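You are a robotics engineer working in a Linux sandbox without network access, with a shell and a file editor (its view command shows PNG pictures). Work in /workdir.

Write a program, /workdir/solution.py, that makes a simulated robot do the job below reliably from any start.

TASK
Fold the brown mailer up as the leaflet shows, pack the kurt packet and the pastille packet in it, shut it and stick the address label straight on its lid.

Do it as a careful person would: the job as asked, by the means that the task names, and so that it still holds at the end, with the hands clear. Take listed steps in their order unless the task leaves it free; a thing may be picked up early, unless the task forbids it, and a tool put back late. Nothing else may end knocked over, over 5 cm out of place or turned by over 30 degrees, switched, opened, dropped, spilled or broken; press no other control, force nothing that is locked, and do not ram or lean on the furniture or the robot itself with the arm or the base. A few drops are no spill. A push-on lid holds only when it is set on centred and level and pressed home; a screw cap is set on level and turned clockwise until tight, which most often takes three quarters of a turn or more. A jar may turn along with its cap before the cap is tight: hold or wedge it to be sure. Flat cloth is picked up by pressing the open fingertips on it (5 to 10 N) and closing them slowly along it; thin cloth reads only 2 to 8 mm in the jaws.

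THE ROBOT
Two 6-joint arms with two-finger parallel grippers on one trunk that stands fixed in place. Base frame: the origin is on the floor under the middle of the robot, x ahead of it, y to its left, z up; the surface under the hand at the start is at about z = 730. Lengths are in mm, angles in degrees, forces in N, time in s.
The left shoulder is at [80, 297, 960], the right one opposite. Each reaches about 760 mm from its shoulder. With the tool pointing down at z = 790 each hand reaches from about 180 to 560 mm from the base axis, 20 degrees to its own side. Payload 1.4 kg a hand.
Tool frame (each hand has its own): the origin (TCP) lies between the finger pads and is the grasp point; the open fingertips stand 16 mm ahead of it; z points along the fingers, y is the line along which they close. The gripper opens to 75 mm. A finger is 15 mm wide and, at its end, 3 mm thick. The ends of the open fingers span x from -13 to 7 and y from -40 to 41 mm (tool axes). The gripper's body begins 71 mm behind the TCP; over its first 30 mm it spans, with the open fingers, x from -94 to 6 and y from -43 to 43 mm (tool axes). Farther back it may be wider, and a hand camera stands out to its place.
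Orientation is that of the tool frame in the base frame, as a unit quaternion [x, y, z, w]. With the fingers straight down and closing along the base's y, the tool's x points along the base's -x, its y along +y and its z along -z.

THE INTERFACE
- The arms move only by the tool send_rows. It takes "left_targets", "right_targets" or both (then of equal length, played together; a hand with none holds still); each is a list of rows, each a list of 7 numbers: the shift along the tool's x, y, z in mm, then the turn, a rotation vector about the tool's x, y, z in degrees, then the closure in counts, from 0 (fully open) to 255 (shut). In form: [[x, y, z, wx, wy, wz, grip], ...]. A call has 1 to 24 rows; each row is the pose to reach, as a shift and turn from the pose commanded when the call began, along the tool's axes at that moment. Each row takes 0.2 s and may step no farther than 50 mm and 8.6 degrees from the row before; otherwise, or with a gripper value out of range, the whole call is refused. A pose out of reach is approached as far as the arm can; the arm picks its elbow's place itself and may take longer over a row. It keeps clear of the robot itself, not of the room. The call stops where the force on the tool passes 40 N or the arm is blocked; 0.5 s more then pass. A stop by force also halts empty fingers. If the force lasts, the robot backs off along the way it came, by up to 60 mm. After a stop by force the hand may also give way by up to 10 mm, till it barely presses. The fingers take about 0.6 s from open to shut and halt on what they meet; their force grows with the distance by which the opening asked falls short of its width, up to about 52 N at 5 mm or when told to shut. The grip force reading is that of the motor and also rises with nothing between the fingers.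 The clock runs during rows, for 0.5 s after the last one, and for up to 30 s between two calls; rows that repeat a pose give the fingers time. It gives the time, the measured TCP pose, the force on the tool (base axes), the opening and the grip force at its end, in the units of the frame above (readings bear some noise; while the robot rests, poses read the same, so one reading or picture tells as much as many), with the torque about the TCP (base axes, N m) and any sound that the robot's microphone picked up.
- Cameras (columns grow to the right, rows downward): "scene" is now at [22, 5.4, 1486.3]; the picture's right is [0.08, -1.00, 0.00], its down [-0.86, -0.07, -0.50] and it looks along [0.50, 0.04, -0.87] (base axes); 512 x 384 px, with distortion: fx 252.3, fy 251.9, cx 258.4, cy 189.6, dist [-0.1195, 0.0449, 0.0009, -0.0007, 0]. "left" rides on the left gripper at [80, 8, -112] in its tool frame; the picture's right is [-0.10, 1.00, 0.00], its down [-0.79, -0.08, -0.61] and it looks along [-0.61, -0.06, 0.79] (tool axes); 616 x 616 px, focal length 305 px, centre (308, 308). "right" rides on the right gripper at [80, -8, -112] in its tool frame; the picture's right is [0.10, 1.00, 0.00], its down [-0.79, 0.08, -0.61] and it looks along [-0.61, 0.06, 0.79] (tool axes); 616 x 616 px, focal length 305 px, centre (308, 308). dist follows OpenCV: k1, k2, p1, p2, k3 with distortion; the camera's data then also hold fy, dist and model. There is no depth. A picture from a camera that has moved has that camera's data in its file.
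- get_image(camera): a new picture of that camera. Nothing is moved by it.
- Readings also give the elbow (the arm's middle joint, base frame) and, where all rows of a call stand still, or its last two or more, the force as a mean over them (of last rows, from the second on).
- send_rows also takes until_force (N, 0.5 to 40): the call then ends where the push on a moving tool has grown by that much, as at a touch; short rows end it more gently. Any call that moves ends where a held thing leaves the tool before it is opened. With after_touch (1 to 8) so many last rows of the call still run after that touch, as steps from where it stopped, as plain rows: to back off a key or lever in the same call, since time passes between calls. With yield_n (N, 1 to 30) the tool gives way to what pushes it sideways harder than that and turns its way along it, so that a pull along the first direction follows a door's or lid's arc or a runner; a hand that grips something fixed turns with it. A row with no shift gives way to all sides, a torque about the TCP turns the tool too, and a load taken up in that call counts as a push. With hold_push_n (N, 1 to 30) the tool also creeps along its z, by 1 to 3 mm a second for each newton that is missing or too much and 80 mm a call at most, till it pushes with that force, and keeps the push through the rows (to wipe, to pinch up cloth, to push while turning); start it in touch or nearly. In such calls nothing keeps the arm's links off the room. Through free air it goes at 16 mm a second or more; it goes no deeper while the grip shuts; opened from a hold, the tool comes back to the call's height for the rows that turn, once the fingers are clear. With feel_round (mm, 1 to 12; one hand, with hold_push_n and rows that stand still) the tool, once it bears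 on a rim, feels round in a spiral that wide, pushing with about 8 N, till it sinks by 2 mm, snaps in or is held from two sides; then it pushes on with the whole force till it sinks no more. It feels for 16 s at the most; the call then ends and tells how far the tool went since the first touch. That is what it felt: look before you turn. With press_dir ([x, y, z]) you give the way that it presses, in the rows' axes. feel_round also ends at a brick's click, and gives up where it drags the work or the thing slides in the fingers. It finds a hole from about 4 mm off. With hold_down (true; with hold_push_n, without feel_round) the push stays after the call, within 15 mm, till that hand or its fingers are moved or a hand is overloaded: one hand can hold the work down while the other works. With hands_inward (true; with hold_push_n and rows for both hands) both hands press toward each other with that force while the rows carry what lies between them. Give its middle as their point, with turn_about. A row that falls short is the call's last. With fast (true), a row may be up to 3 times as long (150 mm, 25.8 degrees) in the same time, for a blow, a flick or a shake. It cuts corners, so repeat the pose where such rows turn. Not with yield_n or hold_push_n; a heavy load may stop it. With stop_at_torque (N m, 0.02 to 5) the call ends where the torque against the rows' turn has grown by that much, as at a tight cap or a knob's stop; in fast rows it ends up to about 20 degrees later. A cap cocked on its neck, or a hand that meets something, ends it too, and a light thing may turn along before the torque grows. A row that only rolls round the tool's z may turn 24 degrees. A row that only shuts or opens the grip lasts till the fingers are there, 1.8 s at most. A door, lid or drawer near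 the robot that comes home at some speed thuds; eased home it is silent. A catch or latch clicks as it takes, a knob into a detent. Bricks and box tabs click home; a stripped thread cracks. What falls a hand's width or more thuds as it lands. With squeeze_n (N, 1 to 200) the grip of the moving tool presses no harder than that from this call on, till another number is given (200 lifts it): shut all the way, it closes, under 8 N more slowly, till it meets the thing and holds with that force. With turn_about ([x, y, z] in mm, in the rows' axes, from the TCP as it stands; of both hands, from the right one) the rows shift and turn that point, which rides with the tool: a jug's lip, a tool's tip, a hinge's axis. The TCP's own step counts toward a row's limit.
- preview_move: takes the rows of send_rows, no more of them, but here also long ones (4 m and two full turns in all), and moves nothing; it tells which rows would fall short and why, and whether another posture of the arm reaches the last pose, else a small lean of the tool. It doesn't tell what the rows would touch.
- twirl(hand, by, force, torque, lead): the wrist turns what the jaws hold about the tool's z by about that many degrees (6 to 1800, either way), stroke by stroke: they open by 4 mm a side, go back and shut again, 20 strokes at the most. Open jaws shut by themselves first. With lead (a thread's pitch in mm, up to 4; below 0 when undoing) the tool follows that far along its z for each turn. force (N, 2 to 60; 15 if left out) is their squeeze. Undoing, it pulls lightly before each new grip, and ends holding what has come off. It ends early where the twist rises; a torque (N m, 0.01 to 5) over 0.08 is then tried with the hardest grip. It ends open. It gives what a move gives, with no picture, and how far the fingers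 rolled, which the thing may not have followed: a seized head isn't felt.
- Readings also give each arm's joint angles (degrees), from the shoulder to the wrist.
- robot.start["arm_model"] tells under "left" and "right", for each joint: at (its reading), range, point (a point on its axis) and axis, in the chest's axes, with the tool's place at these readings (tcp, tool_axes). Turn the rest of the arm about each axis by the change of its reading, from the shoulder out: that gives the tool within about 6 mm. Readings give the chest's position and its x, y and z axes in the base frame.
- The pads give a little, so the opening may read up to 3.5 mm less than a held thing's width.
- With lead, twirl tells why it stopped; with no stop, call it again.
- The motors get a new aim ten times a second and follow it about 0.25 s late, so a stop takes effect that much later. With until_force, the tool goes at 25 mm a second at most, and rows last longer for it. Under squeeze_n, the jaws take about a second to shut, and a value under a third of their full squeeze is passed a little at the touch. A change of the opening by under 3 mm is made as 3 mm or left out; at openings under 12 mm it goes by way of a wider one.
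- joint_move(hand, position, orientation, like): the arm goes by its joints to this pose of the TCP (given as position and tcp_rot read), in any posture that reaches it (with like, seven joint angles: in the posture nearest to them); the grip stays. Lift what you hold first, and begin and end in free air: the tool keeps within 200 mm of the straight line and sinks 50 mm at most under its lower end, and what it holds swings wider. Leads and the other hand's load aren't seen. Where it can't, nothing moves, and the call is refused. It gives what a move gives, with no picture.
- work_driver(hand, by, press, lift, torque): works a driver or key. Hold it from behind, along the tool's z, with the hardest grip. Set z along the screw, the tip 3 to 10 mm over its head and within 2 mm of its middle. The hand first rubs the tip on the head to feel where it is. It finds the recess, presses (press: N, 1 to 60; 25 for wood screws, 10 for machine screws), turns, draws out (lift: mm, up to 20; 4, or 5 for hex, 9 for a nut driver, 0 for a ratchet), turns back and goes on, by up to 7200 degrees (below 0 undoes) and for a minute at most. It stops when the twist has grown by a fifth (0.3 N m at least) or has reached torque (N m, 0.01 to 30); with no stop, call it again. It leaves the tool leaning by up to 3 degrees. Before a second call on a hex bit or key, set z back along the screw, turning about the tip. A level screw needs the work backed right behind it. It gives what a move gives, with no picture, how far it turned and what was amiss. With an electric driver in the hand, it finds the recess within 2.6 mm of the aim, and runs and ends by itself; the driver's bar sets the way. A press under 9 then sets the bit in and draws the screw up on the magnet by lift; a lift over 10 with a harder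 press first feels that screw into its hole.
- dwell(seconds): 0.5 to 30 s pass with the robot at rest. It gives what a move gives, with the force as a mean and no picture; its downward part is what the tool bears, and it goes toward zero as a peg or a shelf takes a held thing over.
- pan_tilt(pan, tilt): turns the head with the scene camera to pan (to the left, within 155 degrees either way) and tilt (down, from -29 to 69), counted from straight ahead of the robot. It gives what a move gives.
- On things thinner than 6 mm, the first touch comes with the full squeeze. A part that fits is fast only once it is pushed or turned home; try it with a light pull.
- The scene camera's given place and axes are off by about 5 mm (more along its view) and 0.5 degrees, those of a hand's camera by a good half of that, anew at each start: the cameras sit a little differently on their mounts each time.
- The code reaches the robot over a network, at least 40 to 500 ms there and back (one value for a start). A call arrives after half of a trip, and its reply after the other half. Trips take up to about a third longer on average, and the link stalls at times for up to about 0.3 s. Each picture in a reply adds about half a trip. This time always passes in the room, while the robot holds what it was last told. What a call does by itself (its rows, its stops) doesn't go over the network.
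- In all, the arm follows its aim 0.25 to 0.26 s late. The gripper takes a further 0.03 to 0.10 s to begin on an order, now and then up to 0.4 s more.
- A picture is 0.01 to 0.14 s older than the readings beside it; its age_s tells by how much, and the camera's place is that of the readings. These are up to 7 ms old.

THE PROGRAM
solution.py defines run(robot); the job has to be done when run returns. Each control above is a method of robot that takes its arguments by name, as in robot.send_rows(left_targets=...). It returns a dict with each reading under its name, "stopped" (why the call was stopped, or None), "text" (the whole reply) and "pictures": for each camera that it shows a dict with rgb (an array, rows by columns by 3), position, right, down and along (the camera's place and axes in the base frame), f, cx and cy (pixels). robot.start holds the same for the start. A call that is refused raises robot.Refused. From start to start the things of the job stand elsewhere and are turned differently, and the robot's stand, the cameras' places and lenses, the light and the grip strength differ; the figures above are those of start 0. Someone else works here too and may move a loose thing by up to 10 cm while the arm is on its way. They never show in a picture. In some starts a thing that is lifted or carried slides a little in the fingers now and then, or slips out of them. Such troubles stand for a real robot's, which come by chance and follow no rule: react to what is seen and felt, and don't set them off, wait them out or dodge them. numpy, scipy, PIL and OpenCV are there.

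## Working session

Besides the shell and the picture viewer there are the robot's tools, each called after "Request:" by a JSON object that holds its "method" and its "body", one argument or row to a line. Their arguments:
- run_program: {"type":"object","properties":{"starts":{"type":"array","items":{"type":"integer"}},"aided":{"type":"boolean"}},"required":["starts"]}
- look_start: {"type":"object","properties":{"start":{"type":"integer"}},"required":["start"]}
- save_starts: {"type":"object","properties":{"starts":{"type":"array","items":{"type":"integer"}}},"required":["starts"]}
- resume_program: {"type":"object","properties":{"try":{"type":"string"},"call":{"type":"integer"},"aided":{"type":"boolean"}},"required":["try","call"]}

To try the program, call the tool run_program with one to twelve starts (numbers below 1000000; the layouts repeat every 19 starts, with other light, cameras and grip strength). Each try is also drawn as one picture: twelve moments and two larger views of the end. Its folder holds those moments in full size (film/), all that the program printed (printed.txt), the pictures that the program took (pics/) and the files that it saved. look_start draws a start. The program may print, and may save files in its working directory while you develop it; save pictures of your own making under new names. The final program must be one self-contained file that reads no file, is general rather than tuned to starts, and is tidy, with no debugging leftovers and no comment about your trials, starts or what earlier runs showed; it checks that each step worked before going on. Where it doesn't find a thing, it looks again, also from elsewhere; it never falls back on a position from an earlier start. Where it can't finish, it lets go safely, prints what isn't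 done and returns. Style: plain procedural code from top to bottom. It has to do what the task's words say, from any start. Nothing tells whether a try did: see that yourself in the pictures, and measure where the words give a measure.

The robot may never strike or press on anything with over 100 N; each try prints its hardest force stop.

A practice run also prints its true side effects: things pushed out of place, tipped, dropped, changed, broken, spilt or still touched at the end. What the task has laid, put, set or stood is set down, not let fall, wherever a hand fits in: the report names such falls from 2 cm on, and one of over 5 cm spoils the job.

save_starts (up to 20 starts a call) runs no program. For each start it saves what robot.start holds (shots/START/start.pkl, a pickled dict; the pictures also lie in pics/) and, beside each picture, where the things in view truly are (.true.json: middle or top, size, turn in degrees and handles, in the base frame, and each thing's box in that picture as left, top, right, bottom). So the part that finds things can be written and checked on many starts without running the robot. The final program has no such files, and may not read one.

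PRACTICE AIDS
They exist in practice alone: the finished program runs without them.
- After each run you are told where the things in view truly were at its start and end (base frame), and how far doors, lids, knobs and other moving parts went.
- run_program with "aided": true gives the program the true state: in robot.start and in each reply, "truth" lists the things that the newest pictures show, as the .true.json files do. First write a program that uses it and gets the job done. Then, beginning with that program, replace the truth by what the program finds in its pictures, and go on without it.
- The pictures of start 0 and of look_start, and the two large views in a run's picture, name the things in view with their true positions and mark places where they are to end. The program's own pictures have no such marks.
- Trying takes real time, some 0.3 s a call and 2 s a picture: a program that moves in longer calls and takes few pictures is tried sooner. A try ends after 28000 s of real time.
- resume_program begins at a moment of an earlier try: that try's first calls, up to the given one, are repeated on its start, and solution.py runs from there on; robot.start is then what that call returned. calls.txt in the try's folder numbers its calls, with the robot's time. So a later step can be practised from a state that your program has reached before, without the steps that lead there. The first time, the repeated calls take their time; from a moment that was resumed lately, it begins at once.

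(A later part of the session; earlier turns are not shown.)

View /tmp/a.png

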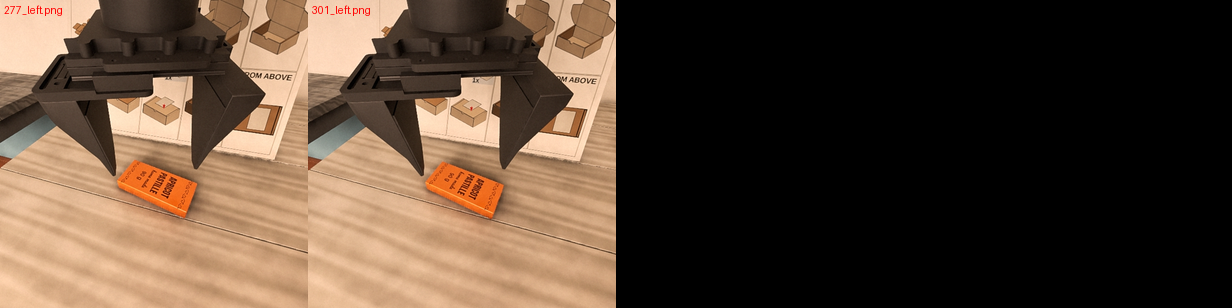

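```bash
cd /workdir; wc -l src/*.py; cat src/a_arm.py src/b_model.py
```

```text
   425 src/a_arm.py
    85 src/b_model.py
   172 src/c_see.py
   180 src/d_calib.py
   177 src/dev.py
   108 src/e_things.py
   310 src/f_drag.py
   467 src/g_fold.py
   222 src/h_pack.py
   101 src/i_label.py
   146 src/j_run.py
  2393 total
"""Folds the brown mailer, packs the two packets, shuts it and sticks the label on its lid."""
import re
from types import SimpleNamespace

import cv2
import numpy as np
from scipy.ndimage import map_coordinates
from scipy.optimize import least_squares
from scipy.spatial import cKDTree
from scipy.spatial.transform import Rotation as Rot

S = SimpleNamespace()  # what the program knows of the robot and the room
TABLE = 730.0
UP = np.array([0.0, 0.0, 1.0])


class GiveUp(Exception):
    """A step could not be done."""


class Stopped(GiveUp):
    """The robot ended a move by itself."""


# ---------------------------------------------------------------- geometry

def vec(*v):
    return np.array(v, float)


def unit(v):
    return np.asarray(v, float) / np.linalg.norm(v)


def sin(a):
    return np.sin(np.radians(a))


def cos(a):
    return np.cos(np.radians(a))


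def wrap(a, period=360.0):
    return (a + period / 2) % period - period / 2


def rx(a):
    c, s = cos(a), sin(a)
    return np.array([[1, 0, 0], [0, c, -s], [0, s, c]])


def ry(a):
    c, s = cos(a), sin(a)
    return np.array([[c, 0, s], [0, 1, 0], [-s, 0, c]])


def rz(a):
    c, s = cos(a), sin(a)
    return np.array([[c, -s, 0], [s, c, 0], [0, 0, 1]])


def turn(rotvec):
    return Rot.from_rotvec(np.array(rotvec, float), degrees=True).as_matrix()


def turn_of(R):
    return Rot.from_matrix(R).as_rotvec(degrees=True)


def pose(p, R):
    T = np.eye(4)
    T[:3, :3], T[:3, 3] = R, p
    return T


def inverse(T):
    return pose(-T[:3, :3].T @ T[:3, 3], T[:3, :3].T)


def apply(T, P):
    return np.asarray(P, float) @ T[:3, :3].T + T[:3, 3]


def nudge(x, pivot=(0, 0, 0)):
    """A small turn x[:3] about the pivot, then a shift x[3:]."""
    R = turn(x[:3])
    return pose(pivot - R @ pivot + x[3:6], R)


def tool(z, y):
    """The tool's axes with the fingers along z, closing as nearly along y as can be."""
    z = unit(z)
    y = unit(y - z * (z @ y))
    return np.column_stack([np.cross(y, z), y, z])


def robust_fit(residuals, x, scales, plain):
    """Gauss-Newton steps that discount misses beyond each scale in turn, but for the last few, plain, ones."""
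    for scale in scales:
        r = residuals(x)
        J = np.column_stack([(residuals(x + d) - r) / 0.01 for d in 0.01 * np.eye(len(x))])
        step = np.zeros(len(x))
        for _ in range(6):
            weight = 1 / (1 + ((r + J @ step) / scale) ** 2)
            weight[len(r) - plain:] = 1
            step = -np.linalg.solve((J.T * weight) @ J + 1e-9 * np.eye(len(x)), (J.T * weight) @ r)
        x = x + step
    return x


DOWN = tool([0, 0, -1], [0, 1, 0])


# ---------------------------------------------------------------- the arms

SIDE = {'left': 1.0, 'right': -1.0}
OTHER = {'left': 'right', 'right': 'left'}
Q_LOW, Q_HIGH = vec(-148, -88, 22, -88, 2, -118), vec(173, 118, 175, 88, 178, 118)
UPPER_ARM, FOREARM, ELBOW_SET, WRIST = 264.0, 245.0, 60.0, 74.0
HAND, HAND_MASS = vec(44.2, 0, 166.4), vec(26, 0, 76)
PLAY = vec(0.35, 1.28, 1.02, 0.95, 0.95, 0.85)  # degrees by which friction holds a joint back
SAG = vec(0, 0.17, 0.22, 0, 0.15, 0)
STIFFNESS = vec(80, 80, 80, 10, 10, 10)  # N m per radian
FLEX = 0.08  # the gears give by this much more, unseen by the readings
DROOP = 0.00056  # degrees for each kg mm
TIP, PALM = vec(4.5, 0, 16), vec(5, 0, -71)


def shoulder(h):
    return vec(60, 300 * SIDE[h], 960)


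def reach_to(h, p):
    return np.linalg.norm((p - shoulder(h))[:2])


def chain(h, q):
    """The tool's pose as the robot reckons it, and a point on and the direction of each axis."""
    s = SIDE[h]
    R1 = rz(-s * q[0])
    R2 = R1 @ ry(q[1])
    R3 = R2 @ ry(q[2])
    R4 = R3 @ ry(q[3])
    R5 = R4 @ rx(-s * (q[4] - 90))
    R6 = R5 @ rz(-s * q[5])
    P = np.cumsum([shoulder(h), R1[:, 0] * 20, R2[:, 2] * UPPER_ARM, R3 @ [-ELBOW_SET, 0, FOREARM],
                   R4[:, 2] * WRIST, np.zeros(3)], axis=0)
    axes = np.array([-s * UP, R1[:, 1], R1[:, 1], R1[:, 1], -s * R4[:, 0], -s * R5[:, 2]])
    return pose(P[5] + R6 @ HAND, R6), P, axes


def plain_joints(h, T):
    """The joint angles that give this pose by the robot's own reckoning."""
    s, R = SIDE[h], T[:3, :3]
    w = T[:3, 3] - R @ HAND - shoulder(h)
    heading = np.degrees(np.arctan2(w[1], w[0]))
    M = rz(-heading) @ R
    side = -np.degrees(np.arcsin(np.clip(M[1, 2], -1, 1)))
    pitch = np.degrees(np.arctan2(M[0, 2], M[2, 2])) % 360
    N = (ry(pitch) @ rx(side)).T @ M
    roll = np.degrees(np.arctan2(N[1, 0], N[0, 0]))
    r, z = np.hypot(w[0], w[1]) - 20 - WRIST * sin(pitch), w[2] - WRIST * cos(pitch)
    fore = np.hypot(FOREARM, ELBOW_SET)
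    bend = np.arccos(np.clip((r * r + z * z - UPPER_ARM ** 2 - fore ** 2) / (2 * UPPER_ARM * fore), -1, 1))
    q2 = np.degrees(np.arctan2(r, z) - np.arctan2(fore * np.sin(bend), UPPER_ARM + fore * np.cos(bend)))
    q3 = np.degrees(bend + np.arctan2(ELBOW_SET, FOREARM))
    return vec(-s * heading, q2, q3, pitch - q2 - q3, 90 - s * side, -s * roll)


def droop(q):
    """Degrees by which the arm's own weight bends its gears."""
    elbow = UPPER_ARM * sin(q[1])
    wrist = FOREARM * sin(q[1] + q[2]) - ELBOW_SET * cos(q[1] + q[2])
    beyond = 2.1 * wrist + 145 * sin(q[1] + q[2] + q[3])
    pitch = q[1] + q[2] + q[3]
    hand = rx(90 - q[4]) @ rz(-q[5]) @ HAND_MASS
    levers = np.cross([(0, 1, 0), (-1, 0, 0), rx(90 - q[4]) @ -UP], [hand + WRIST * UP, hand, hand]) @ vec(sin(pitch), 0, -cos(pitch))
    return DROOP * np.r_[0, 3.3 * elbow + beyond, beyond, 10 * levers]


def tool_pose(h, q, err=None):
    """Where the tool truly is at these readings; err holds the joints' and the mount's errors."""
    err = S.err[h] if err is None else err
    return nudge(err[6:12], shoulder(h)) @ chain(h, q + droop(q) + err[:6])[0]


def joints_for(h, p, R, point=TIP):
    """The readings at which that point of the tool truly is at p, with the axes R."""
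    err = S.err[h]
    q = plain_joints(h, inverse(nudge(err[6:12], shoulder(h))) @ pose(p - R @ point, R)) - err[:6]
    return q - droop(q - droop(q))


def joint_margin(q):
    return min((q - Q_LOW).min(), (Q_HIGH - q).min())


def margin_of(h, w):
    return joint_margin(joints_for(h, w.p, w.R, TIP if w.point is None else w.point))


def joints(h):
    return np.delete(np.array(S.last[h + '_joint angles'], float), 2)


def give(h, arm):
    """Degrees by which each motor has to lead so that the tool bears the wanted force."""
    T, P, axes = chain(h, arm.aim + S.err[h][:6])
    return np.degrees(np.cross(axes, apply(T, arm.point) - P) @ arm.force / 1000 / STIFFNESS)


def true_joints(h):
    return joints(h) - FLEX * give(h, S.arm[h])


def where(h, point=None):
    return apply(tool_pose(h, true_joints(h)), S.arm[h].point if point is None else point)


def width(h):
    return S.last[h + '_gripper_width']


def counts(opening):
    return int(np.clip(round(255 * (1 - opening / 75)), 0, 255))


def balls(h, q, opening, err=None):
    """Balls (x, y, z, radius) that stand for the fingers (the first six), the hand and the forearm."""
    err = S.err[h] if err is None else err
    T, P, _ = chain(h, q + droop(q) + err[:6])
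    y = opening / 2
    hand = [(x, s * (y + dy), z, r) for x, dy, z, r in ((4, 1, 13, 3), (-5, 3, -8, 11), (-16, 4, -35, 18)) for s in (1, -1)]
    hand += [(x, 25 * s, -82, 21) for x in (-15, -73) for s in (1, -1)]
    hand += [(-44, 0, -115, 35), (-44, 0, -165, 35), (20, 0, -118, 14), (50, 0, -118, 14), (80, 0, -116, 24)]
    hand = np.array(hand, float)
    arm = [P[4], P[3]] + [P[2] + (P[3] - P[2]) * t for t in (0, 0.25, 0.5, 0.75)]
    middles = apply(nudge(err[6:12], shoulder(h)), np.vstack([apply(T, hand[:, :3]), arm]))
    return np.column_stack([middles, np.r_[hand[:, 3], [38] * len(arm)]])


def gap_to_block(B, low, high):
    return (np.linalg.norm(np.maximum(np.maximum(low - B[:, :3], B[:, :3] - high), 0), axis=1) - B[:, 3]).min()


def gap_to_stand(h, B):
    column = gap_to_block(B[:-5], shoulder(h) - (0, 0, 100), shoulder(h) + (0, 0, 40)) - 55
    return min(column, gap_to_block(B, vec(-300, -400, 805), vec(168, 400, 897)))


def gap_to_things(B):
    """From these balls to the feeder and to the foot of the leaflet."""
    return (np.hypot(on_map(S.clear, B), np.maximum(0, B[:, 2] - TABLE - 75)) - B[:, 3]).min()


def gap_between(A, B):
    return (np.linalg.norm(A[:, None, :3] - B[None, :, :3], axis=2) - A[:, None, 3] - B[None, :, 3]).min()


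def room(h, p, R, opening=0.0, point=TIP, others=None):
    """Millimetres to spare in this pose: to the joints' ends, the robot's stand, the table, other balls."""
    q = joints_for(h, p, R, point)
    B = balls(h, q, opening)
    spare = [4 * (joint_margin(q) - 3), gap_to_stand(h, B) - 20, 2 * ((B[6:, 2] - B[6:, 3]).min() - TABLE - 8), gap_to_things(B) - 7]
    return min(spare if others is None else spare + [gap_between(B, others) - 15])


def lean(heading, angle, roll=0.0):
    """A tool whose top leans by angle toward heading; at roll 0 the camera is on that side too."""
    return rz(heading + 180) @ ry(-angle) @ rz(roll) @ DOWN


def take_readings_as_aim(h):
    arm = S.arm[h]
    arm.aim, arm.lead, arm.trim, arm.force = joints(h), np.zeros(6), np.zeros(6), np.zeros(3)
    arm.sent = chain(h, arm.aim)[0]


def way(p, R, force=(0, 0, 0), opening=None, point=None, step=30.0, swing=6.0, hold=0):
    """A place for a point of the tool, the force to bear there, and mm and degrees a row."""
    return SimpleNamespace(p=np.array(p, float), R=R, force=np.array(force, float), opening=opening,
                           point=point, step=step, swing=swing, hold=hold)


def plan_rows(h, ways):
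    """Aims that lead the soft joints by their friction and by the give under the force."""
    arm, rows = SimpleNamespace(**vars(S.arm[h])), []
    for w in ways:
        arm.point = arm.point if w.point is None else np.array(w.point, float)
        arm.opening = arm.opening if w.opening is None else w.opening
        T = tool_pose(h, arm.aim)
        p0, R0, force0 = apply(T, arm.point), T[:3, :3], arm.force
        swing = turn_of(R0.T @ w.R)
        n = max(1, int(np.ceil(max(np.linalg.norm(w.p - p0) / w.step, np.linalg.norm(swing) / w.swing) - 1e-3)))
        for t in np.minimum(np.arange(1, n + w.hold + 1) / n, 1):
            q = joints_for(h, p0 + (w.p - p0) * t, R0 @ turn(swing * t), arm.point)
            if joint_margin(q) < 0:
                say('beyond reach', h, w.p, q)
            arm.lead = np.clip(arm.lead + 6 * (q - arm.aim), -PLAY, PLAY)
            arm.aim, arm.force = q, force0 + (w.force - force0) * t
            arm.sent = chain(h, np.clip(q + arm.lead + arm.trim - SAG + (1 + FLEX) * give(h, arm), Q_LOW, Q_HIGH))[0]
            rows.append(SimpleNamespace(**vars(arm)))
    return rows


def go(ways, **options):
    """Moves the hands named in ways together; False if the robot stopped on the way."""
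    plans = {h: plan_rows(h, w if isinstance(w, list) else [w]) for h, w in ways.items()}
    return play([{h: plan[min(i, len(plan) - 1)] for h, plan in plans.items()} for i in range(max(map(len, plans.values())))], **options)


def play(aims, snaps=0, **options):
    """Sends aims in rows that are short enough; so many times it goes on where card has snapped away from the fingers."""
    hands, longest = list(aims[0]), 3 if options.get('fast') else 1
    rows = [{h: S.arm[h] for h in hands}]
    for after in aims:
        before = rows[-1]
        steps = {h: inverse(before[h].sent) @ after[h].sent for h in hands}
        parts = max(max(np.linalg.norm(D[:3, 3]) / 49, np.linalg.norm(turn_of(D[:3, :3])) / 8.4) for D in steps.values())
        parts = max(1, int(np.ceil(parts / longest)))
        for t in np.arange(1, parts + 1) / parts:
            rows.append({h: SimpleNamespace(**vars(after[h])) for h in hands})
            for h, D in steps.items():
                rows[-1][h].sent = before[h].sent @ pose(D[:3, 3] * t, turn(turn_of(D[:3, :3]) * t))
    for i in range(1, len(rows), 24):
        part, targets = rows[i:i + 24], {}
        for h in hands:
            steps = [inverse(S.arm[h].sent) @ row[h].sent for row in part]
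            targets[h + '_targets'] = [D[:3, 3].tolist() + turn_of(D[:3, :3]).tolist() + [counts(row[h].opening)]
                                       for D, row in zip(steps, part)]
        heard(S.robot.send_rows(**targets, **options))
        stop = re.search(r'stopped in row (\d+)', S.last['text'])
        done = min(int(stop[1]), len(part)) if stop else len(part)
        S.arm.update({h: SimpleNamespace(**vars(arm)) for h, arm in part[done - 1].items()})
        if S.last['stopped'] or 'out of reach' in S.last['text']:
            for h in SIDE:
                take_readings_as_aim(h)
                S.unsure.add(h)
            return snaps > 0 and 'left the tool' in S.last['text'] and play(rows[i + done - 1:], snaps - 1, **options)
    return True


def stay(h, **changes):
    """A way that keeps the hand's present aim."""
    arm = S.arm[h]
    T = tool_pose(h, arm.aim)
    return way(apply(T, arm.point), T[:3, :3], **{'force': arm.force, **changes})


def route(h, p, R, opening=None, point=TIP, over=0.0):
    """Long rows through free air: up to the height over, across with each joint turning the short way, down to p."""
    T = tool_pose(h, S.arm[h].aim)
    start, end = (np.r_[v[:2], max(v[2], over)] for v in (apply(T, point), np.array(p, float)))
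    q0, q1 = joints_for(h, start, T[:3, :3], point), joints_for(h, end, R, point)
    swing = np.linalg.norm(turn_of(T[:3, :3].T @ R))
    n = 1 + int(np.ceil(max(np.linalg.norm(end - start) / 70, abs(q1 - q0).max() / 15, swing / 14)))
    ways = [way(start, T[:3, :3], point=point, step=45)] if over > apply(T, point)[2] + 1 else []
    for t in np.interp(np.arange(1, n + 1), [0, 1, n - 1, n], [0, 0.5, n - 1.5, n - 1]) / (n - 1) if n > 2 else (0.5, 1):
        place, axes = start + (end - start) * t, tool_pose(h, q0 + (q1 - q0) * t)[:3, :3]
        place[0] += max(0, 25 - gap_to_stand(h, balls(h, joints_for(h, place, axes, point), 75))) * (t < 1)
        ways.append(way(place, axes, opening=opening, point=point, step=120, swing=22))
    return ways + [way(p, R, step=35)]


def fly(routes):
    """Takes hands along routes; one of two waits for the other where they would come too close."""
    if len(routes) == 2:
        bodies = {h: [balls(h, arm.aim, arm.opening) for arm in [S.arm[h]] + plan_rows(h, routes[h])] for h in SIDE}

        def gap(choice):
            late, wait = choice
            A, B = bodies[late][:1] * wait + bodies[late], bodies[OTHER[late]]
            return min(30, *(gap_between(A[min(i, len(A) - 1)], B[min(i, len(B) - 1)]) for i in range(1, max(len(A), len(B))))) - wait / 2

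        late, wait = max(((h, wait) for wait in (0, 2, 4, 7, 11) for h in SIDE), key=gap)
        routes = {**routes, late: [stay(late)] * wait + routes[late]}
    if not go(routes, fast=True):
        raise Stopped('an arm met something on its way')


def settle(*hands, within=1.2):
    """Corrects each joint by its reading till hands that touch nothing are at their aims."""
    for _ in range(3):
        off = [h for h in hands if np.linalg.norm(where(h) - stay(h).p) > within]
        for h in off:
            arm = S.arm[h]
            miss = arm.aim - joints(h)
            miss[abs(miss) < 0.14] = 0
            short = miss * arm.lead > 0.95 * abs(miss) * PLAY
            arm.trim = arm.trim + np.clip(miss, -1, 1) * short
            arm.lead = np.where(miss == 0, arm.lead, np.sign(miss) * PLAY)
        if off:
            go({h: stay(h, hold=1) for h in off})


def anchor():
    """After a stop, makes the robot's commanded poses known again; the hands must be in free air."""
    for h in sorted(S.unsure):
        arm = S.arm[h]
        T = chain(h, arm.aim)[0]
        try:
            heard(S.robot.joint_move(hand=h, position=T[:3, 3].tolist(), orientation=Rot.from_matrix(T[:3, :3]).as_quat().tolist(),
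                                     like=np.insert(arm.aim, 2, 0).tolist()))
        except S.robot.Refused:
            say('  anchor refused', h, arm.aim)
            continue
        arm.sent, arm.lead, arm.trim = T, np.zeros(6), np.zeros(6)
        S.unsure.discard(h)


def heard(reply):
    S.last = reply
    S.clicks += reply['text'].count('click')
    note(reply)


def begin(robot):
    S.robot, S.last, S.unsure, S.clicks, S.handled, S.rounds = robot, robot.start, set(), 0, set(), []
    S.err = {'left': np.zeros(18), 'right': np.zeros(18), 'scene': np.zeros(6)}
    S.mount = {h: inverse(pose(S.last[h + '_position'], Rot.from_quat(S.last[h + '_tcp_rot']).as_matrix()))
               @ given_pose(S.last['pictures'][h]) for h in SIDE if 'pictures' in S.last and h in S.last['pictures']}
    S.arm = {h: SimpleNamespace(point=TIP, opening=75.0) for h in SIDE}
    for h in SIDE:
        take_readings_as_aim(h)


# ---------------------------------------------------------------- the mailer's shape
# Its own axes: x to its right, y from the front wall to the lid, origin under the base's middle.

def arc(x, y, radius, start, end, n):
    return [(x + radius * cos(a), y + radius * sin(a)) for a in np.linspace(start, end, n)]


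def blank_panels():
    """For each panel: its parent, a point of its crease, the way it points and its outline when flat."""
    panels = {
        'base': (None, (0, 0), (0, 0), [(-98, -64), (98, -64), (98, 64), (-98, 64)]),
        'front': ('base', (0, -64), (0, -1),
                  [(-95, -64), (-95, -126.3)] + arc(0, -126.3, 11, 180, 0, 5) + [(95, -126.3), (95, -64)]),
        'back': ('base', (0, 64), (0, 1), [(-95, 64), (95, 64), (95, 127), (-95, 127)]),
        'lid': ('back', (0, 127), (0, 1), [(-87, 127), (87, 127), (87, 251.6), (-87, 251.6)]),
        'tuck': ('lid', (0, 251.6), (0, 1),
                 [(-83.3, 251.6), (83.3, 251.6)] + arc(61.3, 286, 22, 0, 90, 4) + arc(-61.3, 286, 22, 90, 180, 4))}
    ear = [(95, 66.5), (152, 67.5), (155.3, 70.5), (155.3, 109), (132, 122.5), (95, 125)]
    wing = [(87, 129), (97, 131), (105, 134.5), (113, 140), (122, 149), (131, 163), (141.3, 181), (141.3, 225.5), (87, 245)]
    inner = [(168.2, -61), (229.3, -58.5), (229.3, -44), (231.5, -43), (231.5, -24.5), (229.3, -23.5)]
    inner += [(x, -y) for x, y in reversed(inner)]
    for side, s in ACROSS.items():
        for name, parent, crease, outline in (
                ('front ear', 'front', 95, [(x, -y) for x, y in ear]), ('back ear', 'back', 95, ear),
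                ('wing', 'lid', 87, wing),
                ('outer', 'base', 98.2, [(98.2, -65.3), (161.2, -65.3), (161.2, 65.3), (98.2, 65.3)]),
                ('top', side + ' outer', 161.2, [(161.2, -61.5), (168.2, -61.5), (168.2, 61.5), (161.2, 61.5)]),
                ('inner', side + ' top', 168.2, inner)):
            panels[side + ' ' + name] = (parent, (s * crease, 0), (s, 0), [(s * x, y) for x, y in outline])
    return {name: SimpleNamespace(parent=parent, crease=vec(*crease, CARD / 2), out=vec(*out, 0), outline=np.array(outline, float))
            for name, (parent, crease, out, outline) in panels.items()}


ACROSS = {'left': -1.0, 'right': 1.0}
CARD = 3.0
PANELS = blank_panels()
PLACE = ('x', 'y', 'yaw')
PACKING_PLACE, SHUTTING_PLACE = vec(463, 40, -90), vec(443, 55, -88)


def frames(box):
    """For each panel, the pose that takes its flat points to where they are in the room."""
    poses = {'base': pose([box['x'], box['y'], TABLE], rz(box['yaw']))}
    for name, panel in PANELS.items():
        if panel.parent:
            R = ry(-panel.out[0] * box[name]) if panel.out[0] else rx(panel.out[1] * box[name])
            poses[name] = poses[panel.parent] @ pose(panel.crease - R @ panel.crease, R)
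    return poses


def on_panel(name, p, **angles):
    return apply(frames({**S.box, **angles})[name], p)


def at(x, y, z):
    return on_panel('base', (x, y, z))


def along(x, y, z):
    return rz(S.box['yaw']) @ vec(x, y, z)


def outline_points():
    """Points along each panel's outline: the panel's number, the point, the outline's direction."""
    rows = []
    for k, panel in enumerate(PANELS.values()):
        for a, b in zip(panel.outline, np.roll(panel.outline, -1, 0)):
            length = np.linalg.norm(b - a)
            if length > 6:
                rows += [(k, *(a + (b - a) * t / length), *((b - a) / length))
                         for t in np.linspace(3, length - 3, max(1, int(length / 5)))]
    rows = np.array(rows)
    return rows[:, 0].astype(int), np.insert(rows[:, 1:3], 2, 0, axis=1), np.insert(rows[:, 3:5], 2, 0, axis=1)


EDGE_PANEL, EDGE_POINT, EDGE_WAY = outline_points()
SLABS = [np.array([np.insert(p.outline, 2, z, axis=1) for z in (0, CARD)]) for p in PANELS.values()]


def placed(box, panel, P):
    """Flat points, each with its panel's number, taken to the room."""
    T = np.array(list(frames(box).values()))[panel]
    return np.einsum('nij,nj->ni', T[:, :3, :3], P) + T[:, :3, 3]
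```

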